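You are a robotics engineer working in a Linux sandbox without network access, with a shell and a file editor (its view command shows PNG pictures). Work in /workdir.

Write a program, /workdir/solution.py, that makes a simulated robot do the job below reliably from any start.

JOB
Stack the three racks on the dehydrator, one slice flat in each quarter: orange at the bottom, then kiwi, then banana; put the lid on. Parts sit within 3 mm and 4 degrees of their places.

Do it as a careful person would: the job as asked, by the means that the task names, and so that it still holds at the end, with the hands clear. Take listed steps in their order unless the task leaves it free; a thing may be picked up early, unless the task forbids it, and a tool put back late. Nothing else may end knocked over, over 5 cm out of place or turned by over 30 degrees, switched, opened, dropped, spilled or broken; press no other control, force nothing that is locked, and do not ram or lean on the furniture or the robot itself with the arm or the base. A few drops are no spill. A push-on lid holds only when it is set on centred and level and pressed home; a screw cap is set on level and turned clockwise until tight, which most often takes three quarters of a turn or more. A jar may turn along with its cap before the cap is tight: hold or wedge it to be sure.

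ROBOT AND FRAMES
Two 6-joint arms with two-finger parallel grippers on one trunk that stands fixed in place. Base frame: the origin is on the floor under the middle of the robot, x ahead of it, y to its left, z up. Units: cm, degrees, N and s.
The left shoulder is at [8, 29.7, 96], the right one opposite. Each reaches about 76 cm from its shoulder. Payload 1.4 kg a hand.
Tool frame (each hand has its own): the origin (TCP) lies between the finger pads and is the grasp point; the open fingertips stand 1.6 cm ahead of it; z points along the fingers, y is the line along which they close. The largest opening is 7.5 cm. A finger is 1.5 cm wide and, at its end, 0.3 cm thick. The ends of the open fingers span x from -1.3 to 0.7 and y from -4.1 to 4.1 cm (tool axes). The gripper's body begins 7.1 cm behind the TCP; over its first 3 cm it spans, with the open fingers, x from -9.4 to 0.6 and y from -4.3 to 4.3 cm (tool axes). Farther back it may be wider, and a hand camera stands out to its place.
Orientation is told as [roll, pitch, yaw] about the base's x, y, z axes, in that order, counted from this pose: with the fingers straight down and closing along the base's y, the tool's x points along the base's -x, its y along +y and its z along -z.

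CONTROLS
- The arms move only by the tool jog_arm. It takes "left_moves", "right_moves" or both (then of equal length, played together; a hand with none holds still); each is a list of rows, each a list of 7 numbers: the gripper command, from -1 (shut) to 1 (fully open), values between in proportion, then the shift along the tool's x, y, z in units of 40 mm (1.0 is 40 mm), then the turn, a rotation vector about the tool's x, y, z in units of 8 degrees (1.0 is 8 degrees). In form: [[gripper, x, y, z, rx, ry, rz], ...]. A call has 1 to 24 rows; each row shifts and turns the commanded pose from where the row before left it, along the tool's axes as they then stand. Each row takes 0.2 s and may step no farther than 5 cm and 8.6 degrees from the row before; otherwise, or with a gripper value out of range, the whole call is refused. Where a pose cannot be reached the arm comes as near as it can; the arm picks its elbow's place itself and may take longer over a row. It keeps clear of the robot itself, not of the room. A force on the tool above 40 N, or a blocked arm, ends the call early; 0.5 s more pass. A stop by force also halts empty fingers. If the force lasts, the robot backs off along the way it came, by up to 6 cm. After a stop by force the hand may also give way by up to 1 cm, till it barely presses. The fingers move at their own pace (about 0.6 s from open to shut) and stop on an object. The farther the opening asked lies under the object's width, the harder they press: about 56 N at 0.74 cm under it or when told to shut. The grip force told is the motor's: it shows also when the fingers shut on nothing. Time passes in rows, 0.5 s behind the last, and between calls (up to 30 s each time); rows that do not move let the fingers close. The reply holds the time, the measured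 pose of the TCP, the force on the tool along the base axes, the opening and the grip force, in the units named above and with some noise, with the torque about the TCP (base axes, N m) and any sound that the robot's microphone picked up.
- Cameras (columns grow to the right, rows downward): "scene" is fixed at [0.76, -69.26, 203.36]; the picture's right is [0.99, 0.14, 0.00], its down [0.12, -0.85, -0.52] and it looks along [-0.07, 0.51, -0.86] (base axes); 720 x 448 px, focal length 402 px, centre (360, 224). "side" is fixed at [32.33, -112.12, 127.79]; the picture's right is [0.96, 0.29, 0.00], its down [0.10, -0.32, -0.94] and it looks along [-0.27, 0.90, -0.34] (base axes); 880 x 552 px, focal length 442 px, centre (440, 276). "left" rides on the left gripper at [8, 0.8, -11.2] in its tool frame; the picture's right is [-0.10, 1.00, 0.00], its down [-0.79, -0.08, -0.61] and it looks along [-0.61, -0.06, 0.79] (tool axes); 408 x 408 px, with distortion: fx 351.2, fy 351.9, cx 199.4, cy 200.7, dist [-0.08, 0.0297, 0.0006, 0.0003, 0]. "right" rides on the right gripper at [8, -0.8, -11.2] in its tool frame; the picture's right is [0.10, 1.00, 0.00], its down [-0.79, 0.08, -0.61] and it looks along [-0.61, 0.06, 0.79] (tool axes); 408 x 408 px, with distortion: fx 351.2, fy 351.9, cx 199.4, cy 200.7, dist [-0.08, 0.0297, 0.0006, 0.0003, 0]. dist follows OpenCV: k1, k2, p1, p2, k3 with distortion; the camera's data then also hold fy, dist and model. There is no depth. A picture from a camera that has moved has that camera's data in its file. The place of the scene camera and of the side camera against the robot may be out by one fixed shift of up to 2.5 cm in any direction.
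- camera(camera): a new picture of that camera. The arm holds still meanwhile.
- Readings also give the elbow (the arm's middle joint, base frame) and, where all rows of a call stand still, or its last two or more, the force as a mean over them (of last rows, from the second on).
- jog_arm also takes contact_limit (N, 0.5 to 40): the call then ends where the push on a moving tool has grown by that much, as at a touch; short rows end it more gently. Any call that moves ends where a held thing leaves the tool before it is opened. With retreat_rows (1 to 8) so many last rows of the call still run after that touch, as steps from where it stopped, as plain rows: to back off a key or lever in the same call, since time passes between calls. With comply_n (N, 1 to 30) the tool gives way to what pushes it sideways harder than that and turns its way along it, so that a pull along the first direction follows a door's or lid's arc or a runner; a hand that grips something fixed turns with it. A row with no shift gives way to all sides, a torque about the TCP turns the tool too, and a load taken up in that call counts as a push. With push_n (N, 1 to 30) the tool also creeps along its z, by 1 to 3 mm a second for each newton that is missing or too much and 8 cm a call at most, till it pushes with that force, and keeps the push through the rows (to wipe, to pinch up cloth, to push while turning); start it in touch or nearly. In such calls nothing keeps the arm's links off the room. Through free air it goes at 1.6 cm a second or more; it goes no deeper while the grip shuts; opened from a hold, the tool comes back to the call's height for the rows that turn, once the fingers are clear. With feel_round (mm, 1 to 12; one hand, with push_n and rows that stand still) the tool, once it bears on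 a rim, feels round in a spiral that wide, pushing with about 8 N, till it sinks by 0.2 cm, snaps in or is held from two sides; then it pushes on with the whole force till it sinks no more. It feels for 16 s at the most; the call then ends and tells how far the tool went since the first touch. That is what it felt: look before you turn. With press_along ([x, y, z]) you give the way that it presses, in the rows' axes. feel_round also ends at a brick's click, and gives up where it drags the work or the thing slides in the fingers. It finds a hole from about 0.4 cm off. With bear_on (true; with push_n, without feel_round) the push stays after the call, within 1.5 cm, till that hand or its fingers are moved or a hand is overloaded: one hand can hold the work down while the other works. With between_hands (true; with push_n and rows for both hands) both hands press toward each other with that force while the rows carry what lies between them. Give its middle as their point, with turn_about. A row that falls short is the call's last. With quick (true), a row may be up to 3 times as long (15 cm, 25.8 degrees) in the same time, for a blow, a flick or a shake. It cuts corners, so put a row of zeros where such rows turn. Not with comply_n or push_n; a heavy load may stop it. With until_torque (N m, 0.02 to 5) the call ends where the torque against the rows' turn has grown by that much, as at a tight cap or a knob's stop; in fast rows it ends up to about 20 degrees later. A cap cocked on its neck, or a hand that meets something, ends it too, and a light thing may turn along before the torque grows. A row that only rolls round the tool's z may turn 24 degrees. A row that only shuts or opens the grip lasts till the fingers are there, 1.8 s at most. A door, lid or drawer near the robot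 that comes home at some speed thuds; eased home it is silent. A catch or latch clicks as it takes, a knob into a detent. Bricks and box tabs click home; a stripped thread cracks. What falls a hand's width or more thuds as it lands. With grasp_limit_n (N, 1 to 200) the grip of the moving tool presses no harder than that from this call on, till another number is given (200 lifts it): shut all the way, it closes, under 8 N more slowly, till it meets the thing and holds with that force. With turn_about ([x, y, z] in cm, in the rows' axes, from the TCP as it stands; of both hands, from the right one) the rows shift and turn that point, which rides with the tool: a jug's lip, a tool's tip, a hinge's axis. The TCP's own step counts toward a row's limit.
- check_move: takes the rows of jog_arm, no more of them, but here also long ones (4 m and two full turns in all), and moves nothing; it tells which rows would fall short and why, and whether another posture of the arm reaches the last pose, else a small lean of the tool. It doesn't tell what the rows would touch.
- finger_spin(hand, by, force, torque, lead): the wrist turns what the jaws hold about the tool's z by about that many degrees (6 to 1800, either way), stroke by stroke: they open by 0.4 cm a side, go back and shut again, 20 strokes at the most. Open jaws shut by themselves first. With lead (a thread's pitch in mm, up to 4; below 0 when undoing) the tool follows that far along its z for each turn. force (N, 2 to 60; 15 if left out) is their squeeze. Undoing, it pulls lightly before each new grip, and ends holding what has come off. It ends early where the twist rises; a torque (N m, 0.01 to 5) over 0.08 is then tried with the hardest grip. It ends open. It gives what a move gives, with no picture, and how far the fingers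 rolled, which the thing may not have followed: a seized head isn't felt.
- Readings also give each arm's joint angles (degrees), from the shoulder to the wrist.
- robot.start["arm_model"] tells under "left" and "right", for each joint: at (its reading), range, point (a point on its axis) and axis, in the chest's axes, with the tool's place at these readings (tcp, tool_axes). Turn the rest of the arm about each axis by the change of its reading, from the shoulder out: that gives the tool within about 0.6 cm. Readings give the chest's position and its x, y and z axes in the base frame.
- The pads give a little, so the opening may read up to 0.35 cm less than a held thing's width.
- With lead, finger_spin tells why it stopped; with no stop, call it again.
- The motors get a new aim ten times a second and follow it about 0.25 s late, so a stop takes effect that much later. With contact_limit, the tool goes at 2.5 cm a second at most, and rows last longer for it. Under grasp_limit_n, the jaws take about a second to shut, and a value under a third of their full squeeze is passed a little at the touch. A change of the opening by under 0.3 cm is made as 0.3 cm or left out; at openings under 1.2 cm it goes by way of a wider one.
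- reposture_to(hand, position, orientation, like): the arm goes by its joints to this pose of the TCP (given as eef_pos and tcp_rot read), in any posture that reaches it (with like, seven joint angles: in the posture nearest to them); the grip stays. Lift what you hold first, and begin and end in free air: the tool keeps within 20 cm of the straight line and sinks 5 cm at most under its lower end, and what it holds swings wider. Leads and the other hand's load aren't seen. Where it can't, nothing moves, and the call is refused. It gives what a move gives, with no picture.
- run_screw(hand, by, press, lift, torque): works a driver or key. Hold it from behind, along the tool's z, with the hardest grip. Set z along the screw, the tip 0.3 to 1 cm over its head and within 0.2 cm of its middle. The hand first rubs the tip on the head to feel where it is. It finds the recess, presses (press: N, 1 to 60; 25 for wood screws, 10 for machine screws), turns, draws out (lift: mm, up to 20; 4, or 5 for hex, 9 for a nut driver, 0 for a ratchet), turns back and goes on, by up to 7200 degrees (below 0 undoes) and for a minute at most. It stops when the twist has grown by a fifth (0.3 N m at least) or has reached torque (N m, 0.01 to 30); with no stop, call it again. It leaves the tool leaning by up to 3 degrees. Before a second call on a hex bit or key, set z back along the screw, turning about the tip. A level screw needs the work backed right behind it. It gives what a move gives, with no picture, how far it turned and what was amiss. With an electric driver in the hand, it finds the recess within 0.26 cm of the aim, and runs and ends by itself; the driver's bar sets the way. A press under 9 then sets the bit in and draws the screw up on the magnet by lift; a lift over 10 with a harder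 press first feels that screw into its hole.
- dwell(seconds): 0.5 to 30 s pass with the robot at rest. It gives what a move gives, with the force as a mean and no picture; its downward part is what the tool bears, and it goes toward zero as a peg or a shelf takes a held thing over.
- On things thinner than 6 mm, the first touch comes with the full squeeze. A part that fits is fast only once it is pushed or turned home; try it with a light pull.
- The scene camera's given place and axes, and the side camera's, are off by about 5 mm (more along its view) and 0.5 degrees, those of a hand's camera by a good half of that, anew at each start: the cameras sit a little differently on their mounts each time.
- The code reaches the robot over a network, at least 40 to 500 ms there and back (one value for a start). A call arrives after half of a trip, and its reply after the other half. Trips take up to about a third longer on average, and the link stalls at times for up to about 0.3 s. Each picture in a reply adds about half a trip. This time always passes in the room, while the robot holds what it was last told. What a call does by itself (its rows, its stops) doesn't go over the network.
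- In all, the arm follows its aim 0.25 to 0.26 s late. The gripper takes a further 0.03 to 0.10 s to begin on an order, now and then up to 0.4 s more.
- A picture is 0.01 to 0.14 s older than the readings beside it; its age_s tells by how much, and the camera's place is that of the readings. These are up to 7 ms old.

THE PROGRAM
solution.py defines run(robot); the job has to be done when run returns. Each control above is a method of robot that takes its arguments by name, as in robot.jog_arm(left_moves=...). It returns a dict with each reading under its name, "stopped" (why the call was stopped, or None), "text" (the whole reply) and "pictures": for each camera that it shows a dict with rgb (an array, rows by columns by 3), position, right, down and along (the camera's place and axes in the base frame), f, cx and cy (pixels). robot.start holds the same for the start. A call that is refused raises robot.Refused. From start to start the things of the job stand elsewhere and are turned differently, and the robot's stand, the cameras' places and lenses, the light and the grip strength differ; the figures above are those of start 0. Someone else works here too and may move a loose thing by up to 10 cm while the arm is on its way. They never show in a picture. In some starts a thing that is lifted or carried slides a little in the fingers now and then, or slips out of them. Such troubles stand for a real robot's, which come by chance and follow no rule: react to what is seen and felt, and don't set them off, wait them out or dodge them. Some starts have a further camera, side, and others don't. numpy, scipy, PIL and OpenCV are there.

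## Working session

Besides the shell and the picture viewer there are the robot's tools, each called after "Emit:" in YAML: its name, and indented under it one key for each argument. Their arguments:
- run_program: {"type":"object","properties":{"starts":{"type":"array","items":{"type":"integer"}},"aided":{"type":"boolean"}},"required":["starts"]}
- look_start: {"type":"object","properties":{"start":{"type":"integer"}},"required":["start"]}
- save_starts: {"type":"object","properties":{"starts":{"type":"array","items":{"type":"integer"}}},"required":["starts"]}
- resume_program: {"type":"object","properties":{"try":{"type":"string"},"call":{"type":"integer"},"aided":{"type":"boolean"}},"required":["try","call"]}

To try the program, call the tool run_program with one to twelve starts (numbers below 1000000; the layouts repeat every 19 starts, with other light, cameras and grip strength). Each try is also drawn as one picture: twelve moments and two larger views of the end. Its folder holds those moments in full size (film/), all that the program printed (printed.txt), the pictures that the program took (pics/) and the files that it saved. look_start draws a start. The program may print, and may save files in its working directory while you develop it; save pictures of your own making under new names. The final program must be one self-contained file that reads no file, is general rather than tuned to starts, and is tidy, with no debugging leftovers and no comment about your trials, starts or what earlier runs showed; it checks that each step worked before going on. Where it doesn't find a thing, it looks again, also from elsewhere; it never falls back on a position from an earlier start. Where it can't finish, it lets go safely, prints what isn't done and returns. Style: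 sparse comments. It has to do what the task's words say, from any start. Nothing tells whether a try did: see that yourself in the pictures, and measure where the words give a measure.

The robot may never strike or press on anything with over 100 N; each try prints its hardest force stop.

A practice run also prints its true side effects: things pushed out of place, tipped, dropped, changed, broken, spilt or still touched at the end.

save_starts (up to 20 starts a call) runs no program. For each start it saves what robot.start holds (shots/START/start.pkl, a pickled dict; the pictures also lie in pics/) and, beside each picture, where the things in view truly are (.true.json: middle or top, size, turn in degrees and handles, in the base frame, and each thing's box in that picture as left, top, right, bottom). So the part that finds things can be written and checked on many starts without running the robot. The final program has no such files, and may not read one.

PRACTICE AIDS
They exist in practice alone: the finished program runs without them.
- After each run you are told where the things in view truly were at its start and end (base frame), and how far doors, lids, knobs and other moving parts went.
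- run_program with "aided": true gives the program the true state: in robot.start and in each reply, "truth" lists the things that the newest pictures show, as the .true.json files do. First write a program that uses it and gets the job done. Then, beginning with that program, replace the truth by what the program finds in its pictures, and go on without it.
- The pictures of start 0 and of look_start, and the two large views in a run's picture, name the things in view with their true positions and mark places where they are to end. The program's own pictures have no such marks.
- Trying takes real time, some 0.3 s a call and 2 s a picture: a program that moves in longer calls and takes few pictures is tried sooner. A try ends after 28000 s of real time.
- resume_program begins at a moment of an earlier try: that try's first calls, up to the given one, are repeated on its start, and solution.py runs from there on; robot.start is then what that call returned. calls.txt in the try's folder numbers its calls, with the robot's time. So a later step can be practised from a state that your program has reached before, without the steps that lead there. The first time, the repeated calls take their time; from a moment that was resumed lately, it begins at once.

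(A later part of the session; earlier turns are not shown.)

```bash
cd /workdir && cat src/parts.py src/find.py
```

```text
# ---------------------------------------------------------------- the parts and how each is measured

HALF = 9.0


def block(half_x, half_y, top, x=0.0, y=0.0, radius=0.0, floor=False):
    """An upright solid with a rounded rectangle for its outline. The fingertips may come close to a floor."""
    return [x, y, half_x, half_y, radius, top, floor]


def fence(half_x, half_y, thickness, top):
    t = thickness / 2
    return [solid for s in (-1, 1) for solid in (block(t, half_y, top, x=s * (half_x - t)),
                                                  block(half_x, t, top, y=s * (half_y - t)))]


def in_sight(points, eye, walls=None, post=None):
    """Which floor points neither a square wall (half, height) nor a central post (radius, height) hides."""
    flat = points[:, :2]
    run = (eye[:2] - flat) / max(eye[2], 0.1)
    seen = np.ones(len(points), bool)
    if walls:
        seen &= np.abs(flat + run * walls[1]).max(axis=1) < walls[0]
    if post:
        for height in np.linspace(0, post[1], 9):
            seen &= np.linalg.norm(flat + run * height, axis=1) > post[0]
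    return seen


class Base:
    """Its origin is the middle of the dark plate."""

    name, origin, top, period, pattern = "dehydrator", 7.33, 1.17, 90, 8.8
    solids = [block(HALF, HALF, 0, floor=True), *fence(HALF, HALF, 0.4, top)]

    @staticmethod
    def shade(x, y):
        return np.where(np.maximum(abs(x), abs(y)) < 7.5, 0.3, 1.0)

    @staticmethod
    def marks(eye, rings):
        rows = [square_marks(7.5, 0, 1)]
        for k in range(8 if rings else 0):
            rows.append(marks(circle(1.4 + 0.762 * k, 0, 8 + 3 * k), circle(1, 0, 8 + 3 * k), LINE, 0.37))
        rows = np.vstack(rows)
        return rows[in_sight(rows, eye, walls=(8.55, 1.17))]

    @classmethod
    def measure(cls, view, guess):
        fit = Fit(view, inv(view.frame) @ guess, 3, 6)
        for reach in (40, 25, 12, 5, 2.5):
            fit.refine(cls.marks(fit.eye, False), reach, faint=0.3)
        if fit.share < 0.75 or fit.count < 20:
            return None
        for reach in (2, 1.5):
            fit.refine(cls.marks(fit.eye, True), reach, limit=0.3)
        return fit if fit.count > 60 else None

    @staticmethod
    def cast(fit):
        """The colour of white in this picture, judged by the slate-grey plate."""
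        plate = np.vstack([circle(radius, 0, 30) for radius in np.arange(0.5, 7, 0.15)])
        colour = fit.view.colours(apply(fit.frame, plate)).mean(axis=0) / [0.975, 1, 1.067]
        return (colour / colour[1]).astype(np.float32)


class Rack:
    """Its origin is the middle of the top of the floor."""

    name, origin, top, period, pattern = "rack", 0.4, 3.6, 90, 6.8
    post, pitch = (1.3, 2.65), 0.7
    lattice = np.array([[x + 0.5, y + 0.5, 0] for x in range(-11, 11) for y in range(-11, 11)]) * pitch
    solids = [block(HALF, HALF, 0, floor=True), *fence(HALF, HALF, 0.4, top), *fence(HALF, HALF, 0.9, 0.6),
              block(HALF, 0.13, 0.4), block(0.13, HALF, 0.4), block(0, 0, post[1], radius=post[0])]

    @staticmethod
    def shade(x, y):
        return np.where((np.hypot(x, y) < 1.5) | (np.minimum(abs(x), abs(y)) < 0.25), 0.6, 1.0)

    @classmethod
    def holes(cls, eye):
        points = cls.lattice
        seen = in_sight(points, eye, walls=(7.8, 0.7), post=(1.6, 3.0))
        run = (eye[:2] - points[:, :2]) / max(eye[2], 0.1)
        for height in (0, 0.25, 0.5):
            seen &= np.abs(points[:, :2] + run * height).min(axis=1) > 0.33
        return points[seen]

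    @staticmethod
    def marks(holes):
        return np.vstack([marks(holes, across, LINE, 0.33) for across in np.eye(3)[:2]])

    @classmethod
    def lock(cls, view, local):
        """Moves a pose on to the lattice of holes where that shows best; its origin then lies in that patch."""
        steps = np.arange(-56, 57) * cls.pitch / 4
        grid = np.stack(np.broadcast_arrays(steps[:, None], steps, 0.0), axis=-1)
        spots = view.pixels(apply(local, grid))
        logs, shown = np.log(view.sample(view.gray, spots) + 10), view.sample(view.free, spots).astype(np.float32)

        def smooth(image, spread):
            return cv2.GaussianBlur(image.astype(np.float32), (0, 0), spread, borderType=cv2.BORDER_CONSTANT)

        grain = np.clip(logs - smooth(logs * shown, 2) / (smooth(shown, 2) + 1e-3), -0.3, 0.3) * shown
        best = -1, local
        for yaw in range(-9, 10, 3):
            angles = np.moveaxis(grid @ turn(yaw), -1, 0)[:2] * 2 * math.pi / cls.pitch
            waves = np.array([smooth(grain * np.cos(a), 7) + 1j * smooth(grain * np.sin(a), 7) for a in angles])
            strength = abs(waves).min(axis=0)
            i, j = np.unravel_index(strength.argmax(), strength.shape)
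            if strength[i, j] > best[0]:
                crossing = np.angle(waves[:, i, j]) + 2 * math.pi * np.round(angles[:, i, j] / (2 * math.pi))
                best = strength[i, j], local @ pose(turn(yaw)) @ pose(None, [*crossing * cls.pitch / (2 * math.pi), 0])
        return best

    @classmethod
    def centred(cls, view, local):
        """Shifts a pose by whole holes to where the ribs, the hub and the frame show best."""
        shifts = np.array([[x, y, 0] for x in range(-11, 12) for y in range(-11, 12)]) * cls.pitch

        def contrast(dark, beside):
            spots = view.pixels(apply(local, shifts[:, None, None] + np.stack([dark, *beside])))
            shown, gray = view.sample(view.free, spots).all(axis=1), view.sample(view.gray, spots)
            return (np.clip((gray[:, 1:].mean(axis=1) - gray[:, 0]) / (gray.mean(axis=1) + 10), -0.3, 0.3) * shown).sum(axis=1)

        ribs = fourfold(marks([[k * cls.pitch, 0, 0.2] for k in range(3, 12)], [0.0, 1.0, 0.0]))
        score = contrast(ribs[:, :3], [ribs[:, :3] * [1, 1, 0] + side * cls.pitch * ribs[:, 3:6] for side in (-1, 1)])
        ring = circle(1, 0, 36)
        ring[:, 2] = np.where(ring @ inv(local)[:3, 3] < 0, cls.post[1], 0)
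        score += contrast(ring, [ring * [radius, radius, 1] for radius in (1.45, 1.6, 1.75, 1.9)])
        edge = square_marks(8.1, 0.6, 1, span=7, count=41)
        score += contrast(edge[:, :3] - edge[:, 3:6] / 4, [edge[:, :3] + edge[:, 3:6] / 4]) / 4
        return score.max(), local @ pose(None, shifts[score.argmax()])

    @classmethod
    def measure(cls, view, guess):
        strength, local = cls.lock(view, inv(view.frame) @ guess)
        if strength < 0.008:
            return None
        fit = Fit(view, local, 1, 4)
        for radius in (1.8, 2.6, 3.6, 5, 7):
            fit.refine(cls.marks(cls.lattice[np.linalg.norm(cls.lattice, axis=1) < radius]), 5, limit=0.3)
        likeness, local = cls.centred(view, fit.local)
        fit = Fit(view, local, 1, 4)
        for reach in (4, 3, 2):
            fit.refine(cls.marks(cls.holes(fit.eye)), reach, limit=0.3)
        fit.lead = strength, likeness
        return fit if likeness > 8 and fit.share > 0.6 and fit.count > 60 else None


class Lid:
    """Its origin is the middle of the top of the plate."""

    name, origin, top, period, pattern = "lid", 1.45, 0.0, 30, 7.5
    post, inner, outer = (1.5, 2.45), 3.28, 6.85
    solids = [block(HALF, HALF, 0, floor=True), block(0, 0, post[1], radius=post[0])]

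    @classmethod
    def shade(cls, x, y):
        out = np.hypot(x, y)
        aside = out * np.radians(abs(wrap(np.degrees(np.arctan2(y, x)), 30)))
        return np.select([out < 1.5, (out > cls.inner) & (out < cls.outer) & (aside < 0.16)], [0.7, 0.5], 1.0)

    @classmethod
    def marks(cls, eye):
        rows = []
        for out in circle(1, 0, 12):
            rows.append(marks(np.outer(np.linspace(cls.inner + 0.4, cls.outer - 0.4, 6), out), np.cross(UP, out), LINE, 0.3))
            rows += [marks(out * cls.inner, -out, EDGE), marks(out * cls.outer, out, EDGE)]
        rows = np.vstack(rows)
        return rows[in_sight(rows, eye, post=(1.9, 2.6))]

    @classmethod
    def measure(cls, view, guess):
        fit = Fit(view, inv(view.frame) @ guess, 1.5, 4)
        for reach in (14, 8, 5, 3, 2):
            fit.refine(cls.marks(fit.eye), reach, limit=0.9, faint=0.08)
        return fit if fit.share > 0.7 and fit.count > 30 else None


class Tray:
    """Its origin lies on the table under its middle."""

    name, floor = "tray", 0.5

    def __init__(self, half_x, half_y):
        self.half = np.array([half_x, half_y])
        self.solids = [block(half_x, half_y, self.floor, floor=True), *fence(half_x, half_y, 0.9, 1.1)]

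    @staticmethod
    def colour(rgb):
        red, green = np.moveaxis(hue(rgb), -1, 0)
        return (red < -0.09) & (green < -0.05)


class Fruit:
    """A kind of slice. Its origin is the middle of the upper face."""

    def __init__(self, name, radius, thickness, face, tint, hue, leeway):
        self.name, self.radius, self.origin, self.face = name, radius, thickness, face
        self.tint, self.hue, self.leeway = np.array(tint, np.float32), np.array(hue), np.array(leeway)
        self.solids = [block(0, 0, 0, radius=radius)]

    def measure(self, view, guess, tilt=0.5, rise=0.4):
        tinted = copy.copy(view)
        tinted.rgb = np.maximum(view.rgb @ self.tint, 0)[..., None].repeat(3, axis=2)
        fit = Fit(tinted, inv(view.frame) @ guess, [1, 1, rise], tilt)
        rows = marks(circle(self.face, 0, 40), -circle(1, 0, 40))
        for reach, limit in ((14, 0.7), (7, 0.35), (3, 0.2), (2, 0.15)):
            fit.refine(rows, reach, limit=limit, faint=0.04)
        return fit if fit.share > 0.7 and fit.count >= 14 else None


ORANGE = Fruit("orange", 2.75, 1.1, 2.63, (0, 1, 0), (0.35, 0.56), (0.10, 0.22))
KIWI = Fruit("kiwi", 2.3, 1.1, 2.19, (-0.6, 1.6, -0.8), (-0.22, 0.85), (0.13, 0.42))
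BANANA = Fruit("banana", 1.65, 1.3, 1.62, (0, 1.4, -0.6), (0.04, 0.19), (0.09, 0.15))
FRUITS = (ORANGE, KIWI, BANANA)


# ---------------------------------------------------------------- searching a picture

CELL = 0.25


def blur(image, spread_cm):
    return cv2.GaussianBlur(image, (0, 0), spread_cm / CELL, borderType=cv2.BORDER_CONSTANT)


def correlate(image, kernel):
    return cv2.filter2D(image, -1, kernel.astype(np.float32), borderType=cv2.BORDER_CONSTANT)


def detail(gray, known):
    """Log brightness without the finest grain and the slow shading."""
    logs = np.log(gray + 0.03) * known
    fine, broad = (blur(logs, spread) / (blur(known, spread) + 1e-3) for spread in (0.28, 1.5))
    return ((fine - broad) * known).astype(np.float32)


class Overhead:
    """A picture redrawn from above, on the level square round a point."""

    def __init__(self, view, centre, half):
        count = 2 * round(half / CELL)
        self.corner = np.asarray(centre, float) - np.array([1, 1, 0]) * (count - 1) * CELL / 2
        steps = (np.arange(2 * count) - 0.5) * CELL / 2
        points = self.corner + np.stack(np.broadcast_arrays(steps[:, None], steps, 0.0), axis=-1)
        pixels = view.pixels(apply(inv(view.frame), points))
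        rays = view.frame[:3, 3] - points
        shown = view.sample(view.free, pixels) * (rays[..., 2] > 0.2 * np.linalg.norm(rays, axis=-1))

        def halve(image):
            return cv2.resize(image.astype(np.float32), (count, count), interpolation=cv2.INTER_AREA)

        self.rgb = halve(view.sample(view.rgb, pixels)) / 255
        self.known = (halve(shown) > 0.9).astype(np.float32)

    def peaks(self, score, least, apart):
        tops = (score > least) & (score == ndimage.maximum_filter(score, 2 * round(apart / CELL) + 1))
        cells = sorted(map(tuple, np.argwhere(tops)), key=lambda cell: -score[cell])
        return [(cell, self.corner + np.array([*cell, 0]) * CELL) for cell in cells]


@functools.lru_cache(maxsize=None)
def templates(kind):
    steps = np.arange(-48, 49) * CELL
    fine = (steps[:, None] + np.array([-1, 0, 1]) * CELL / 3).ravel()
    grid = np.stack(np.broadcast_arrays(fine[:, None], fine, 0.0), axis=-1)
    yaws, shapes, areas = np.arange(0, kind.period, kind.period / 18 if kind.period > 30 else 2.5), [], []
    for yaw in yaws:
        x, y, _ = np.moveaxis(grid @ turn(yaw), -1, 0)
        gray, area = (cv2.resize(image.astype(np.float32), (97, 97), interpolation=cv2.INTER_AREA)
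                      for image in (kind.shade(x, y), np.maximum(abs(x), abs(y)) < kind.pattern))
        shapes.append(detail(gray, area))
        areas.append(area)
    return yaws, shapes, np.mean(areas, axis=0), np.mean(np.square(shapes), axis=0)


def spot(kind, view, centre, half, least=0.3):
    """Rough poses of the parts of one kind within `half` of a point at their height, the likeliest first."""
    above = Overhead(view, centre, half + HALF)
    yaws, shapes, area, power = templates(kind)
    image = detail(above.rgb.mean(axis=2), above.known)
    matches = np.array([correlate(image, shape) for shape in shapes])
    shown = correlate(above.known, power) / power.sum()
    energy = correlate(image ** 2 + 4e-4 * above.known, area)
    score = matches.max(axis=0) / np.sqrt(np.maximum(energy * power.sum(), 1e-3)) * (shown > 0.4)
    return [(score[cell], pose(turn(yaws[matches[:, cell[0], cell[1]].argmax()]), point))
            for cell, point in above.peaks(score, least, 6) if np.abs(point - centre).max() <= half]


def hue(rgb):
    logs = np.log(rgb + 0.01)
    return logs[..., :2] - logs[..., 1:]


def spot_slices(fruit, view, centre, half):
    """Rough middles of discs of a fruit's size and colour that stand out all round, the likeliest first."""
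    above = Overhead(view, centre, half + 4)
    steps = np.arange(-16, 17) * CELL
    out, bearing = np.hypot(steps[:, None], steps), np.degrees(np.arctan2(steps, steps[:, None]))

    def mean(mask):
        share = correlate(above.known, mask / mask.sum())
        return correlate(above.rgb * above.known[..., None], mask / mask.sum()) / (share[..., None] + 1e-4), share

    def look(rgb):
        return np.concatenate([hue(np.maximum(rgb, 0)), 0.5 * np.log(np.maximum(rgb[..., 1:2], 0) + 0.01)], axis=-1)

    inside, shown = mean(out < 0.9 * fruit.radius)
    face, steps_out = look(inside), []
    for sector in range(0, 360, 45):
        wedge = abs(wrap(bearing - sector)) < 22.5
        (near, _), (far, share) = (mean(wedge & (abs(out - fruit.radius - by) < 0.3)) for by in (-0.5, 0.4))
        step = np.linalg.norm(look(far) - face, axis=-1) - np.linalg.norm(look(near) - face, axis=-1)
        steps_out.append(np.where(share > 0.5, 0.5 * np.tanh(2 * step), 0.02))
    off = np.linalg.norm((face[..., :2] - fruit.hue) / fruit.leeway, axis=-1)
    score = np.sort(steps_out, axis=0)[1:6].mean(axis=0) * np.clip(1.5 - off, 0, 1) * (shown > 0.7)
    return [(score[cell], pose(None, point)) for cell, point in above.peaks(score, 0.08, fruit.radius)
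            if np.abs(point - centre).max() <= half]
```

```bash
cd /workdir && cat src/arm.py src/room.py
```

```text
# ---------------------------------------------------------------- the arms

class Trouble(Exception):
    """A step did not work out."""


def reading(reply, hand):
    spin = Rotation.from_euler("xyz", reply[f"{hand}_tcp_rot"], degrees=True).as_matrix()
    return pose(spin @ FINGERS_DOWN, reply[f"{hand}_eef_pos"])


def camera_frame(picture):
    axes = np.array([picture["right"], picture["down"], picture["along"]]).T
    return pose(Rotation.from_matrix(axes).as_matrix(), picture["position"])


class Arm:
    """Moves one hand in true poses; `errors` holds what its readings are out by (joints, foot, tool)."""

    OPEN = 7.5
    SPREAD = np.concatenate([np.radians([1.5, 1.5, 1.5, 3, 3, 3]), [0.7] * 3, np.radians([0.7] * 3),
                             [0.4] * 3, np.radians([1.5] * 3)])

    def __init__(self, robot, hand):
        start = robot.start
        self.robot, self.hand, self.reply = robot, hand, start
        self.kin = Kinematics(start["arm_model"][hand], pose(np.array(start["chest axes"]).T, start["chest position"]))
        self.errors = np.zeros(18)
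        self.aim = self.read
        self.lag = np.zeros(6)
        self.opening = self.OPEN
        self.cast = np.ones(3, np.float32)
        self.load = np.zeros((0, 4))
        self.mount = inv(self.read) @ camera_frame(start["pictures"][hand])

    @property
    def read(self):
        return reading(self.reply, self.hand)

    @property
    def gap(self):
        return self.reply[f"{self.hand}_finger_gap"]

    @property
    def tool(self):
        return self.locate(self.read)[0]

    def locate(self, read):
        """The true pose for a reading, and the frames of the links."""
        joints = self.kin.inverse(read)[0]
        foot = pose(None, self.kin.foot)
        root = nudge(foot, self.errors[6:12]) @ inv(foot)
        links = [root @ frame for frame in self.kin.frames(joints + np.degrees(self.errors[:6]))]
        tool = links[-1] @ inv(self.kin.frames(joints)[-1]) @ read
        return nudge(tool, self.errors[12:]), links

    def sway(self, read, frame):
        """The true pose for a reading, and how each error moves a frame that rides on the hand."""
        tool, links = self.locate(read)
        frame = tool @ frame

        def about(centre, axis):
            return [*np.cross(axis, frame[:3, 3] - centre), *axis]

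        columns = [about(apply(link, point), link[:3, :3] @ axis)
                   for link, point, axis in zip(links, self.kin.points, self.kin.axes)]
        for centre, axes in ((self.kin.foot, np.eye(3)), (tool[:3, 3], tool[:3, :3].T)):
            columns += [[*axis, 0, 0, 0] for axis in axes] + [about(centre, axis) for axis in axes]
        return frame, np.kron(np.eye(2), frame[:3, :3].T) @ np.array(columns).T

    def reading_for(self, tool, rounds=3):
        read = tool
        for _ in range(rounds):
            read = read @ inv(self.locate(read)[0]) @ tool
        return read

    def margin(self, tool):
        return self.kin.margin(self.reading_for(tool, 1))

    def send(self, aims, **options):
        """Commands a list of poses, one to a row. Gives the reason if the robot stopped early."""
        for first in range(0, len(aims), 24):
            rows = []
            for aim in aims[first:first + 24]:
                step = twist_between(self.aim, aim)
                rows.append([2 * self.opening / self.OPEN - 1, *(step[:3] / 4).tolist(), *(np.degrees(step[3:]) / 8).tolist()])
                self.aim = aim
            self.reply = self.robot.jog_arm(**{f"{self.hand}_moves": rows}, **options)
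            if self.reply["stopped"]:
                self.aim, self.lag = self.read, np.zeros(6)
                return self.reply["stopped"]
        return None

    def move(self, *goals, step=3.0, rest=0, **options):
        """Goes along straight lines through true poses."""
        aims, last = [], self.aim
        for goal in goals:
            aim = nudge(self.reading_for(goal), self.lag)
            far, angle = distance(last, aim)
            count = max(1, math.ceil(far / step), math.ceil(angle / min(2.4 * step, 7)))
            aims += [between(last, aim, (k + 1) / count) for k in range(count)]
            last = aim
        return self.send(aims + [last] * rest, **options)

    def settle(self, goal, within=0.13, tries=5):
        """Takes up what friction and sag leave between the command and the reading."""
        for attempt in range(tries):
            miss = twist_between(self.tool, goal)
            if max(np.linalg.norm(miss[:3]), 10 * np.linalg.norm(miss[3:])) < within * (1 + attempt / 6):
                break
            self.lag = np.clip(self.lag + 0.7 * miss, -np.repeat([1.5, 0.06], 3), np.repeat([1.5, 0.06], 3))
            self.move(goal, rest=1)

    def grip(self, opening, force=None):
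        self.opening = opening
        self.send([self.aim] * 3, **({"grasp_limit_n": force} if force else {}))
        return self.gap

    def shoot(self):
        return self.robot.camera(camera=self.hand)["pictures"][self.hand], self.read, self.gap

    def view(self, picture, read, gap):
        view = View(picture, self.locate(read)[0] @ self.mount, self.cast)
        view.arm, view.read = self, read
        hide_hand(view, self.mount, gap)
        return view

    def look(self):
        return self.view(*self.shoot())


# ---------------------------------------------------------------- calibration from what the hands see

class Place:
    """Where a part rests, level, until it is moved. `height` is that of its origin over the table."""

    def __init__(self, kind, frame, height=None):
        self.kind, self.height, self.sighting = kind, height or getattr(kind, "origin", 0.0), None
        self.put(frame)

    def put(self, frame):
        self.frame = pose(turn(heading(frame[:3, 0])), frame[:3, 3])

    @property
    def centre(self):
        return self.frame[:3, 3]

    @property
    def yaw(self):
        return heading(self.frame[:3, 0])

    @property
    def seen(self):
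        """Its pose, tilt included, by the latest picture."""
        if self.sighting is None:
            return self.frame
        arm, read, local = self.sighting
        return arm.locate(read)[0] @ arm.mount @ local


class Calibration:
    """Fits the errors of both arms, the table's height and the parts' places to all sightings."""

    PLAY = math.radians(0.12)

    def __init__(self, arms, table):
        self.arms, self.table = arms, table
        self.sightings, self.places, self.doubt = [], [], None

    def compare(self, place, arm, read, local, blur):
        """What a sighting misses its place by, how that depends on the unknowns, and its noise."""
        frame, sway = arm.sway(read, arm.mount @ local)
        own = 18 * len(self.arms)
        slope = np.zeros((6, own + 1 + 3 * len(self.places)))
        slope[:, 18 * self.arms.index(arm):][:, :18] = sway
        slope[2, own] = -1
        slope[[0, 1, 5], own + 1 + 3 * self.places.index(place) + np.arange(3)] = -1
        return twist_between(place.frame, frame), slope, blur + self.PLAY ** 2 * sway[:, :6] @ sway[:, :6].T

    def add(self, place, fit):
        sighting = (place, fit.view.arm, fit.view.read, fit.local, np.linalg.inv(fit.info + fit.prior))
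        if place in self.places:
            miss, slope, noise = self.compare(*sighting)
            level = np.ix_([0, 1, 5], [0, 1, 5])
            doubt = (slope @ self.doubt @ slope.T + noise)[level] + np.diag([0.05, 0.05, 0.003]) ** 2
            if miss[[0, 1, 5]] @ np.linalg.solve(doubt, miss[[0, 1, 5]]) > 25:
                note("moved", place.kind.name, miss)
                self.release(place)
        if place not in self.places:
            place.put(fit.frame)
            self.places.append(place)
        self.sightings.append(sighting)
        self.solve()

    def release(self, place):
        """Keeps the sightings of a part that leaves its place."""
        if place in self.places:
            former = self.places[self.places.index(place)] = Place(place.kind, place.frame, place.height)
            self.sightings = [(former if seen is place else seen, *rest) for seen, *rest in self.sightings]

    def solve(self):
        own = 18 * len(self.arms)
        stiffness = np.concatenate([Arm.SPREAD] * len(self.arms) + [np.full(1 + 3 * len(self.places), 20.0)]) ** -2.0
        for leniency in (400, 25, 25):
            normal, pull = np.diag(stiffness), np.zeros(len(stiffness))
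            pull[:own] = stiffness[:own] * np.concatenate([arm.errors for arm in self.arms])
            for place in self.places:
                place.frame[2, 3] = self.table + place.height
            for sighting in self.sightings:
                miss, slope, noise = self.compare(*sighting)
                weight = np.linalg.inv(noise)
                weight /= 1 + miss @ weight @ miss / leniency
                normal += slope.T @ weight @ slope
                pull += slope.T @ weight @ miss
            self.doubt = np.linalg.inv(normal)
            step = -self.doubt @ pull
            for arm, change in zip(self.arms, step[:own].reshape(-1, 18)):
                arm.errors = arm.errors + change
            self.table += step[own]
            for place, (x, y, yaw) in zip(self.places, step[own + 1:].reshape(-1, 3)):
                place.frame = nudge(place.frame, np.array([x, y, step[own], 0, 0, yaw]))


# ---------------------------------------------------------------- keeping clear of things

PAD = np.array([0.1, 0.0, 1.25])
FINGER_SECTIONS = np.array([[1.6, -0.42, 0.3], [-0.95, -2.2, 0.74], [-4.1, -4.8, 2.1], [-6.15, -9.4, 2.4]])
HAND = np.array([[8.7, 0, -12.1, 1.9], *[[x, 0, -12.1, 0.8] for x in (0, 1.5, 3, 4.5, 6)],
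                 *[[x, y, -7.7, 1.6] for x in (-1, -4.4, -7.8) for y in np.linspace(-3.8, 3.8, 5)],
                 *[[-4.4, 0, z, 3.8] for z in (-11, -14)], [-4.4, 0, -16.6, 5.0]])


def fingers(gap):
    depths = np.array([1.6, 1.2, 0.8, 0.3, -0.3, -0.95, -1.6, -2.2, -2.8, -3.4, -4.1, -4.8, -5.5, -6.15])
    back, thick = (np.interp(-depths, -FINGER_SECTIONS[:, 0], FINGER_SECTIONS[:, k]) for k in (1, 2))
    return np.vstack([np.column_stack([x + 0 * depths, side * (gap / 2 + y + 0 * depths), depths, 0 * depths])
                      for x in (0.65, back) for y in (0, thick) for side in (-1, 1)])


def grasp_pose(point, yaw, lean):
    """The pads round an upright line, with the lowest corner of the fingers level with a point on it."""
    tool = tool_pose((0, 0, 0), yaw, lean)
    lowest = apply(tool, FINGER_BACK[:2])[:, 2].min()
    return shifted(tool, point - np.array([*apply(tool, PAD)[:2], lowest]))


def backed(tool, by):
    return tool @ pose(None, [0, 0, -by])


def shell(kind):
    """Balls round the underside of a carried part, in its own axes."""
    if isinstance(kind, Fruit):
        return np.column_stack([circle(kind.radius, -kind.origin, 12), np.zeros(12)])
    steps = np.linspace(-HALF, HALF, 9)
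    return np.array([[x, y, -kind.origin, 0] for x in steps for y in steps])


class Room:
    """Everything that stands on the table, as upright solids."""

    def __init__(self, places, table):
        self.table = table
        rows = [[*apply(place.frame, [x, y, top]), *place.frame[:2, 0], half_x, half_y, radius, floor]
                for place in places for x, y, half_x, half_y, radius, top, floor in place.kind.solids]
        self.solids = np.array([[0, 0, table, 1, 0, 500, 500, 0, True], *rows], float)

    def distances(self, points):
        x, y, top, cos, sin, half_x, half_y, radius, _ = self.solids.T
        dx, dy = points[:, :1] - x, points[:, 1:2] - y
        u, v = abs(dx * cos + dy * sin) - half_x, abs(dy * cos - dx * sin) - half_y
        aside = np.hypot(np.maximum(u, 0), np.maximum(v, 0)) + np.minimum(np.maximum(u, v), 0) - radius
        above = points[:, 2:] - top
        return np.hypot(np.maximum(aside, 0), np.maximum(above, 0)) + np.minimum(np.maximum(aside, above), 0)

    def hides(self, eye, point):
        """Whether something tall stands between a camera and a point."""
        distances = self.distances(np.linspace(point + 0.5 * UP, eye, 40))
        return bool((distances[:, self.solids[:, 2] > point[2] + 1.5] < 0.3).any())

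    def clearance(self, arm, tool, gap=None, load=None):
        """The least distance from a hand, its forearm and its load to anything."""
        near = np.vstack([fingers(arm.gap if gap is None else gap), arm.load if load is None else load])
        links = arm.kin.frames(arm.kin.inverse(tool)[0])
        forearm = np.linspace(apply(links[2], arm.kin.points[3]), apply(links[2], arm.kin.points[2]), 6)
        balls = np.vstack([apply(tool, HAND[:, :3]), forearm])
        radii = np.concatenate([HAND[:, 3], np.full(6, 5.0)])
        return min((self.distances(apply(tool, near[:, :3])) + self.solids[:, -1]).min(),
                   (self.distances(balls).min(axis=1) - radii).min())

    def route(self, arm, goal):
        """Poses that lead up, round the shoulder and down to a goal, no higher than need be."""
        start, foot = arm.tool, arm.kin.foot * [1, 1, 0]
        floor = [min(2.0, self.clearance(arm, end) - 0.2) for end in (start, goal)]
        reach = min(0.3, arm.margin(start) - 0.2, arm.margin(goal) - 0.2)

        def drawn_in(tool):
            for _ in range(25):
                if arm.margin(tool) >= reach:
                    break
                tool = shifted(tool, turn(heading(tool[:3, 3] - foot)) @ [-0.7, 0, 0])
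            return tool

        def line(a, b):
            count = math.ceil(distance(a, b)[0] / 2)
            return [between(a, b, (k + 1) / count) for k in range(count)]

        def arc(a, b):
            swivels = [heading(end[:3, 3] - foot) for end in (a, b)]
            a, b = (pose(turn(-swivel)) @ shifted(end, -foot) for end, swivel in zip((a, b), swivels))
            sweep = wrap(swivels[1] - swivels[0])
            far, angle = distance(a, b)
            count = math.ceil(max(math.hypot(far, math.radians(sweep) * max(a[0, 3], b[0, 3])) / 2.8, (angle + abs(sweep)) / 6.5, 1))
            return [drawn_in(pose(turn(swivels[0] + sweep * share), foot) @ between(a, b, share))
                    for share in np.arange(1, count + 1) / count]

        for height in self.table + np.arange(0, 40, 2.0):
            if 0 < height - self.table and height <= min(start[2, 3], goal[2, 3]):
                continue
            tops = [drawn_in(shifted(end, UP * max(height - end[2, 3], 0))) for end in (start, goal)]
            legs = line(start, tops[0]), arc(*tops), line(tops[1], goal)
            needs = floor[0], 2.0, floor[1]
            if all(self.clearance(arm, tool) >= min(need, max(floor) + 1.5) and arm.margin(tool) >= reach - 0.3
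                   for leg, need in zip(legs, needs) for tool in leg):
                return [tool for leg in legs for tool in leg]
        raise Trouble(f"the {arm.hand} arm has no free way")

    def viewpoints(self, arm, point, away, row=16.0, turned=0.0, slant=0.0):
        """Free poses from which the hand's camera has a point that far off, the steepest first."""
        ray = apply(arm.mount, away * np.array([0, -math.sin(math.radians(row)), math.cos(math.radians(row))]))
        radial, found = heading(point - arm.kin.foot), []
        for lean in range(-15, 50, 5):
            for yaw in (0, -15, 15, -30, 30):
                for stretch in (1.0, 0.85, 1.2, 1.45):
                    tool = tool_pose((0, 0, 0), radial + turned + yaw, lean)
                    eye = arm.mount[:3, 3]
                    cost = abs(lean - slant) + 0.4 * abs(yaw) + 60 * abs(stretch - 1)
                    found.append((cost, shifted(tool, point - apply(tool, eye + stretch * (ray - eye)))))
        for _, tool in sorted(found, key=lambda entry: entry[0]):
            if arm.margin(tool) > 1 and self.clearance(arm, tool) > 2.5:
                yield tool
```

```bash
cd /workdir && cat src/table.py src/dbg.py src/exp3.py src/exp4.py tools.py
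```

```text
# ---------------------------------------------------------------- knowing where things are

def apart(a, b):
    return math.hypot(a[0] - b[0], a[1] - b[1])


def tilt(frame):
    return math.degrees(math.acos(min(frame[2, 2], 1.0)))


class Table:
    """What the robot knows about the table, and the looking that keeps it up to date."""

    USUAL_HEIGHTS = (74, 78, 70, 82, 66)
    NEAR, FAR = (29, 25, 0), (47, 23, 17)

    def __init__(self, robot):
        self.left, self.right = self.arms = [Arm(robot, hand) for hand in ("left", "right")]
        self.calibration = Calibration(self.arms, float(self.USUAL_HEIGHTS[0]))
        self.stack, self.laid, self.loose, self.tray = [], [], [], None
        self.shots = {arm: [(robot.start["pictures"][arm.hand], arm.read, arm.gap)] for arm in self.arms}
        self.given_mounts = {arm: arm.mount for arm in self.arms}
        for arm in self.arms:
            self.find_mount(arm)

    @property
    def height(self):
        return self.calibration.table

    def all(self, kind):
        return [place for place in self.loose if place.kind is kind]

    def room(self, *without):
        places = self.stack + self.laid + self.loose + [self.tray]
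        return Room([place for place in places if place and place not in without], self.height)

    def find_mount(self, arm):
        mount, share = find_mount([shot[0] for shot in self.shots[arm]], self.given_mounts[arm], Arm.OPEN)
        note("mount", arm.hand, share, mount[:3, 3] - self.given_mounts[arm][:3, 3])
        if share > 0.4:
            arm.mount = mount

    # -- moving about

    def station(self, arm, swivel, out, up, lean):
        return pose(turn(swivel), arm.kin.foot * [1, 1, 0]) @ tool_pose((out, 0, self.height + up), 0, lean)

    def park(self, arm):
        goal = self.station(arm, 50 if arm is self.left else -50, 27, 25, 0)
        if distance(arm.tool, goal)[0] > 4:
            self.travel(arm, self.room().route(arm, goal))

    def travel(self, arm, path):
        arm.lag = np.zeros(6)
        stopped = arm.move(*path, step=3.3, rest=1)
        if stopped:
            arm.move(shifted(arm.tool, 2 * UP))
            raise Trouble(f"the {arm.hand} arm was stopped on its way")

    def go(self, arm, goal, *without):
        self.park(self.right if arm is self.left else self.left)
        self.travel(arm, self.room(*without).route(arm, goal))

    def face(self, arm, point, away, **how):
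        """Brings a hand's camera to look at a point."""
        room = self.room()
        for tool in itertools.islice(room.viewpoints(arm, point, away, **how), 6):
            try:
                path = room.route(arm, tool)
            except Trouble:
                continue
            self.park(self.right if arm is self.left else self.left)
            return self.travel(arm, path)
        raise Trouble(f"the {arm.hand} camera finds no view")

    def nearer_arm(self, point):
        return min(self.arms, key=lambda arm: apart(arm.kin.foot, point))

    # -- measuring the square parts

    def sight(self, place, view, within=3.0):
        """Measures a part near where it is thought to be."""
        def guesses():
            yield place.seen
            for _, frame in spot(place.kind, view, place.centre, within)[:4]:
                yield frame

        others = [other for other in self.loose if other is not place and other.kind is place.kind]
        for guess in guesses():
            fit = place.kind.measure(view, guess)
            if fit and abs(fit.frame[2, 3] - place.centre[2]) < 2.5 and all(apart(o.centre, fit.frame[:3, 3]) > 5 for o in others):
                spin = place.yaw - heading(fit.frame[:3, 0])
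                return fit.turned(spin - wrap(spin, 90))
        return None

    def learn(self, place, fit):
        place.sighting = fit.view.arm, fit.view.read, fit.local
        self.calibration.add(place, fit)
        for other in self.loose + self.laid:
            if isinstance(other.kind, Fruit):
                other.put(pose(None, [*other.seen[:2, 3], self.height + other.height]))

    def inspect(self, place, arm, ways=((24, 0, 0), (30, 25, 10), (20, -25, 15)), within=11.0):
        """Looks at a part, from elsewhere if need be. Gives the fit, or None if the part is not there."""
        for away, turned, slant in ways:
            self.face(arm, place.centre, away, row=10, turned=turned, slant=slant)
            fit = self.sight(place, arm.look(), within)
            if fit:
                return fit
        return None

    # -- the first survey

    def sweep(self, arm, swivels, ring):
        for swivel in swivels:
            self.go(arm, self.station(arm, swivel, *ring))
            self.shots[arm].append(arm.shoot())
            yield arm.view(*self.shots[arm][-1])

    def spread(self, view, height):
        """The middle of the patch of table that a picture shows."""
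        return np.array([*(view.frame[:3, 3] + 30 * view.frame[:3, 2])[:2], self.height + height])

    def find_base(self):
        views = itertools.chain((arm.view(*self.shots[arm][0]) for arm in self.arms),
                                self.sweep(self.left, (-25, 0, 25, 50, -50), (33, 25, 8)),
                                self.sweep(self.right, (25, 0, -25), (33, 25, 8)))
        for view in views:
            for height in self.USUAL_HEIGHTS:
                centre = self.spread(view, Base.origin + height - self.height)
                for _, guess in spot(Base, view, centre, 28, least=0.45)[:2]:
                    fit = Base.measure(view, guess)
                    if fit and tilt(fit.frame) < 12:
                        self.calibration.table = fit.frame[2, 3] - Base.origin
                        self.stack = [Place(Base, fit.frame)]
                        return self.learn(self.stack[0], fit)
        raise Trouble("the dehydrator was not found")

    def calibrate(self, arm):
        base, good = self.stack[0], 0
        for away, turned, slant in ((27, 0, 0), (22, 35, 10), (30, -35, 20), (20, 0, 25), (32, 15, 0), (25, -15, 30)):
            self.face(arm, base.centre, away, row=10, turned=turned, slant=slant)
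            self.shots[arm].append(arm.shoot())
            fit = self.sight(base, arm.view(*self.shots[arm][-1]), 11)
            note("base", arm.hand, *((fit.share, fit.count, twist_between(base.frame, fit.frame)) if fit else ()))
            if fit:
                good += 1
                arm.cast = arm.cast * Base.cast(fit) ** (1 / good)
                self.learn(base, fit)
            if good == 4:
                break
        if not good:
            raise Trouble(f"the {arm.hand} camera cannot measure the dehydrator")
        self.find_mount(arm)
        self.calibration.solve()

    def is_free(self, point):
        """Whether a square part could stand there, within reach and clear of the known ones."""
        squares = [place for place in self.stack + self.loose if not isinstance(place.kind, Fruit)]
        return (apart(self.nearer_arm(point).kin.foot, point) < 88
                and all(apart(place.centre, point) > 16 for place in squares))

    def gather(self, kind, count, views):
        """Finds parts of a kind in wide views, and goes for a closer look where these leave doubt."""
        doubtful = []
        for view in views:
            for score, guess in spot(kind, view, self.spread(view, kind.origin + 0.1), 30, least=0.33)[:4]:
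                known = [place for place in self.all(kind) if apart(place.centre, guess[:3, 3]) < 3]
                if not known and not self.is_free(guess[:3, 3]):
                    continue
                fit = kind.measure(view, guess)
                if not fit or tilt(fit.frame) > 6 or abs(fit.frame[2, 3] - guess[2, 3]) > 2.5:
                    doubtful.append((score, guess))
                elif not known:
                    note("found", kind.name, score, fit.share, fit.count, fit.frame[:3, 3], tilt(fit.frame))
                    self.loose.append(Place(kind, fit.frame))
                    self.learn(self.loose[-1], fit)
        tried = []
        for score, guess in sorted(doubtful, key=lambda entry: -entry[0]):
            point = guess[:3, 3]
            if len(self.all(kind)) < count and len(tried) < 6 and self.is_free(point) and all(apart(point, t) > 6 for t in tried):
                tried.append(point)
                place = Place(kind, guess)
                fit = self.inspect(place, self.nearer_arm(point), ways=((26, 0, 0),), within=8)
                note("doubt", kind.name, score, point, bool(fit))
                if fit and self.is_free(fit.frame[:3, 3]):
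                    self.loose.append(place)
                    self.learn(place, fit)

    def scan(self, arm, shift=0):
        swivels = (np.arange(-25, 80, 25) if arm is self.left else np.arange(25, -30, -25)) + shift
        return [*self.sweep(arm, swivels, self.FAR), *self.sweep(arm, swivels[::-1], self.NEAR)]

    def search(self, kind, count):
        """Sweeps the table again, from other places than before, until enough parts of a kind are known."""
        for arm, shift in ((self.left, 12), (self.right, -12), (self.left, -30), (self.right, 20)):
            if len(self.all(kind)) < count:
                self.gather(kind, count, self.scan(arm, shift))

    def survey(self):
        self.find_base()
        self.calibrate(self.left)
        self.gather(Rack, 3, self.scan(self.left))
        self.calibrate(self.right)
        self.gather(Lid, 1, self.scan(self.right) + [self.left.view(*shot) for shot in self.shots[self.left]])
        views = [arm.view(*shot) for arm in self.arms for shot in self.shots[arm]]
        self.find_tray(views)
        for view in views:
            self.notice_slices(view, self.spread(view, 0), 26, forget=False)

    # -- the tray and the slices

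    def find_tray(self, views):
        middle = np.array([*self.stack[0].centre[:2], self.height + 0.9])
        blue = known = 0
        for view in views:
            above = Overhead(view, middle, 60)
            blue, known = blue + Tray.colour(above.rgb) * above.known, known + above.known
        labels, count = ndimage.label(ndimage.binary_opening(blue > 0.4 * np.maximum(known, 1), iterations=2))
        if count:
            cells = np.argwhere(labels == 1 + np.bincount(labels.ravel())[1:].argmax())
            centre, size, angle = cv2.minAreaRect((cells * CELL).astype(np.float32))
            frame = pose(turn(angle), [*(above.corner[:2] + centre), self.height])
            self.tray = Place(Tray(*np.array(size) / 2), frame) if len(cells) * CELL ** 2 > 100 else None
            note("tray", frame[:3, 3], angle, size)

    def notice_slices(self, view, centre, half, forget=True):
        """Updates the loose slices from a picture."""
        eye, room = view.frame[:3, 3], Room(self.stack, self.height)
        for fruit in FRUITS:
            missed = [place for place in self.all(fruit) if forget and abs(place.centre - centre)[:2].max() < half - 1
                      and view.shows(apply(place.frame, circle(fruit.radius + 0.5, 0))) and not room.hides(eye, place.centre)]
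            level = np.array([*centre[:2], self.height + Tray.floor + fruit.origin])
            for score, guess in spot_slices(fruit, view, level, half):
                if room.hides(eye, guess[:3, 3]) or np.linalg.norm(guess[:3, 3] - eye) > 48:
                    continue
                around = view.colours(apply(guess, circle(fruit.radius + 1.0, -fruit.origin)))
                height = fruit.origin + (Tray.floor if Tray.colour(around / 255).sum() > 0.25 * len(around) else 0)
                fit = fruit.measure(view, shifted(guess, UP * (self.height + height - level[2])))
                if not fit or abs(fit.frame[2, 3] - self.height - height) > 2:
                    continue
                twins = [place for place in self.all(fruit) if apart(place.centre, fit.frame[:3, 3]) < 1.4 * fruit.radius]
                place = twins[0] if twins else Place(fruit, fit.frame)
                if not twins:
                    self.loose.append(place)
                if forget or not twins or np.linalg.norm(fit.local[:3, 3]) < np.linalg.norm(place.sighting[2][:3, 3]):
                    place.sighting, place.height = (view.arm, view.read, fit.local), height
                    place.put(pose(None, [*fit.frame[:2, 3], self.height + height]))
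                missed = [other for other in missed if other is not place]
            self.loose = [place for place in self.loose if place not in missed]


import pickle
LOG = []
CLOCK = [0.0, 0]
np.set_printoptions(precision=2, suppress=True, linewidth=200)

def note(*a):
    out = []
    for x in a:
        if isinstance(x, np.ndarray) and x.shape == (6,): x = np.concatenate([x[:3] * 10, np.degrees(x[3:])]).round(1)
        out.append('%.2f' % x if isinstance(x, (float, np.floating)) else str(x))
    open('notes.txt', 'a').write('[%d %.0f] ' % (CLOCK[1], CLOCK[0]) + ' '.join(out) + '\n')

class Spy:
    def __init__(self, robot):
        self.r = robot; self.start = robot.start; self.Refused = robot.Refused; LOG.append(('start', {}, robot.start))
    def __getattr__(self, name):
        def call(**kw):
            r = getattr(self.r, name)(**kw); CLOCK[1] += 1; CLOCK[0] = r.get('time', CLOCK[0]); LOG.append((name, kw, r))
            if r.get('stopped'): note('STOP', r['stopped'])
            if name == 'camera': note('pic', sum(1 for l in LOG if l[0] == 'camera') - 1, kw['camera'])
            return r
        return call

def dump():
    pickle.dump(LOG, open('log.pkl', 'wb'))
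def told(name):
    return [(t['centre'], t['yaw'], t['tilt'], t['foot_top_z']) for t in LOG[-1][2].get('truth', []) if name in t['name']]

def run(robot):
    robot = Spy(robot)
    try:
        exp(robot)
    finally:
        dump()

def exp(robot):
    T = Table(robot); L, R = T.arms
    tr = robot.start['truth']
    def mk(kind, t): return Place(kind, pose(turn(wrap(t['yaw'], 90)), [*t['centre'][:2], 74 + kind.origin]))
    T.stack = [mk(Base, t) for t in tr if 'base' in t['name']][:1]; base = T.stack[0]
    T.loose = sorted([mk(Rack, t) for t in tr if 'rack' in t['name']], key=lambda p: np.linalg.norm(p.centre - L.kin.foot))
    note('base truth', [t for t in tr if 'base' in t['name']][0])
    T.calibrate(L)
    for rack in T.loose:
        T.approach_view(L, rack.centre, 25, row=10); fit = T.sight(rack, L.look()); note('rack', fit.share, twist_between(rack.frame, fit.frame)); T.learn(rack, fit)
    def state(tag):
        note(tag, 'tool', L.tool[:3, 3], 'aim-read', twist_between(L.read, L.aim), 'F', L.reply['left_ft_force'], 'gap', L.gap, L.reply['left_grasp_force'])
    rack = T.loose[0]; lean = 20
    def pick(rack):
        yaw = heading(rack.centre - L.kin.foot)
        L.grip(5.5)
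        g = grasp_pose(rack.centre + 0.6 * UP, yaw, lean)
        T.go(L, backed(g, 6)); fit = T.sight(rack, L.look()); note('hover', fit.share, twist_between(rack.frame, fit.frame), told('rack'))
        g = grasp_pose(fit.frame[:3, 3] + 0.6 * UP, yaw, lean)
        L.move(backed(g, 2), rest=1); state('pre'); L.settle(backed(g, 2)); state('settled'); L.move(g, step=1, rest=1); state('down'); L.settle(g); state('settled')
        L.grip(0, 30); state('gripped')
        held = inv(L.tool) @ fit.frame
        L.move(shifted(g, 3 * UP), step=1, rest=2); state('lifted')
        v = L.look(); fit = Rack.measure(v, L.tool @ held); note('held', fit.share, fit.count, twist_between(held, L.mount @ fit.local), 'est', fit.frame[:3, 3], told('rack'))
        return L.mount @ fit.local
    held = pick(rack); T.calibration.release(rack); T.loose.remove(rack)
    for off in ([0, 0], [0.15, 0], [0, 0.3], [-0.45, 0]):
        L.load = np.column_stack([apply(held, shell(Rack)[:, :3]), np.zeros(81)])
        want = heading(base.centre - L.kin.foot) - heading(L.tool[:3, 1]) + 90 + heading((L.tool @ held)[:3, 0])
        seat = base.frame @ pose(turn(want - base.yaw - wrap(want - base.yaw, 90)), [*off, 0.4])
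        goal = seat @ inv(held)
        T.go(L, shifted(goal, 4 * UP)); L.move(shifted(goal, 1.8 * UP), step=1, rest=1); L.settle(shifted(goal, 1.8 * UP)); state('above')
        v = L.look(); fit = Rack.measure(v, L.tool @ held); note('above', twist_between(seat, fit.frame), told('rack'))
        st = L.move(shifted(goal, -0.6 * UP), step=0.25, rest=1, contact_limit=6); state('touch'); note(L.reply['text'][:600])
        L.send([L.aim] * 3); state('rest')
        v = L.look(); fit = Rack.measure(v, L.tool @ held); note('down', twist_between(seat, fit.frame), 'slid', twist_between(held, L.mount @ fit.local), told('rack'))
        L.grip(5.5); state('opened'); L.load = np.zeros((0, 4)); L.move(shifted(L.tool, 6 * UP), step=2)
        rack = Place(Rack, seat, height=Base.origin + 0.4)
        T.approach_view(L, rack.centre, 24, row=10); fit = T.sight(rack, L.look()); note('RESULT', off, twist_between(seat, fit.frame), told('rack'), told('base'))
        rack.frame = Place(Rack, fit.frame).frame
        if off[0] < 0: break
        held = pick(rack)
    T.go(L, tool_pose((35, 12, 103), -40, 40), rest=2)
    for goal in (tool_pose((40, -30, 100), 60, 30), tool_pose((55, -15, 100), 100, 45)):
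        R.move(goal, rest=2); R.shoot()
    robot.camera(camera='scene')

def run(robot):
    robot = Spy(robot)
    try:
        T = Table(robot); T.survey()
        out = [(p.kind.name, p.centre.copy(), p.yaw, getattr(p.kind, 'half', None), p.height) for p in T.stack + T.loose + [T.tray] if p]
        pickle.dump((out, T.height, [a.errors for a in T.arms]), open('found.pkl', 'wb'))
        for p in T.stack + T.loose: note('END', p.kind.name, p.centre, p.yaw, p.height)
        print([len(T.all(k)) for k in (Rack, Lid, *FRUITS)])
    finally:
        dump()
import pickle, json, numpy as np, cv2, glob, os
def load(s): return pickle.load(open(f'/workdir/shots/{s}/start.pkl','rb'))
def truth(s):
    out=[]
    for f in glob.glob(f'/workdir/shots/{s}/pics/*.true.json'):
        for t in json.load(open(f))['things']:
            if not any(t['name']==o['name'] and t.get('centre')==o.get('centre') for o in out): out.append(t)
    return out
def save(name,rgb): cv2.imwrite(f'/workdir/v/{name}.png',np.ascontiguousarray(rgb[...,::-1]))
def grid(ims,n):
    h=max(i.shape[0] for i in ims); w=max(i.shape[1] for i in ims)
    rows=(len(ims)+n-1)//n
    g=np.zeros((rows*h,n*w,3),np.uint8)
    for k,i in enumerate(ims):
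        if i.ndim==2: i=np.dstack([i]*3)
        g[k//n*h:k//n*h+i.shape[0],k%n*w:k%n*w+i.shape[1]]=i
    return g
import sys; sys.path.insert(0,'/workdir/src')
np.set_printoptions(precision=2,suppress=True,linewidth=180)
def pics(run,cam=None):
    L=pickle.load(open(glob.glob(f'/workdir/runs/{run:03d}_*')[0]+'/log.pkl','rb'))
    return [l for l in L if l['what']=='pic' and (cam is None or l['cam']==cam)]
def KD(p):
    return np.array([[p['f'],0,p['cx']],[0,p.get('fy',p['f']),p['cy']],[0,0,1.]]), np.array(p.get('dist',np.zeros(5)),float)
def campose(p):
    from kin import pose, Rotation
    return pose(Rotation.from_matrix(np.array([p['right'],p['down'],p['along']]).T).as_matrix(),p['position'])
def rectify(p,T,half,res,z=0):
    K,D=KD(p); g=np.arange(-half,half,res)+res/2
    X,Y=np.meshgrid(g,g); P=np.stack([X,Y,np.full_like(X,z)],-1).reshape(-1,3)@T[:3,:3].T+T[:3,3]
    uv=cv2.projectPoints(P,np.zeros(3),np.zeros(3),K,D)[0].reshape(len(g),len(g),2).astype(np.float32)
    return cv2.remap(p['rgb'],uv[...,0],uv[...,1],cv2.INTER_CUBIC)
def lib(*names):
    g={}
    exec(compile(''.join(open(f'/workdir/src/{n}.py').read() for n in names),'lib','exec'),g)
    return g
def draw(view,local,pts,col=(255,0,0),im=None,z=2):
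    if im is None: im=cv2.resize(view.rgb.astype(np.uint8),None,fx=z,fy=z,interpolation=cv2.INTER_CUBIC)
    P=np.asarray(pts)[:,:3]@local[:3,:3].T+local[:3,3]
    for u in view.pixels(P): cv2.circle(im,tuple(np.round(((u+.5)*z-.5)*8).astype(int).tolist()),6,col,-1,cv2.LINE_AA,3)
    return im
def rundir(run): return glob.glob(f'/workdir/runs/{run:03d}_*' if isinstance(run,int) else '/workdir/runs/%03d_start%d'%run)[0]
def log(run): return pickle.load(open(rundir(run)+'/log.pkl','rb'))
def shots(run): return [r['pictures'][k['camera']] for n,k,r in log(run) if n=='camera']
def sheet(run,idx,n=4,h=320,z=1,gamma=1):
    S=shots(run); ims=[]
    for i in idx:
        im=cv2.resize((255*(S[i]['rgb'][:h]/255.)**gamma).astype(np.uint8),None,fx=z,fy=z,interpolation=cv2.INTER_CUBIC); cv2.putText(im,str(i),(5,20),0,.6,(255,0,0),2); ims.append(im)
    save('g',grid(ims,n))
```

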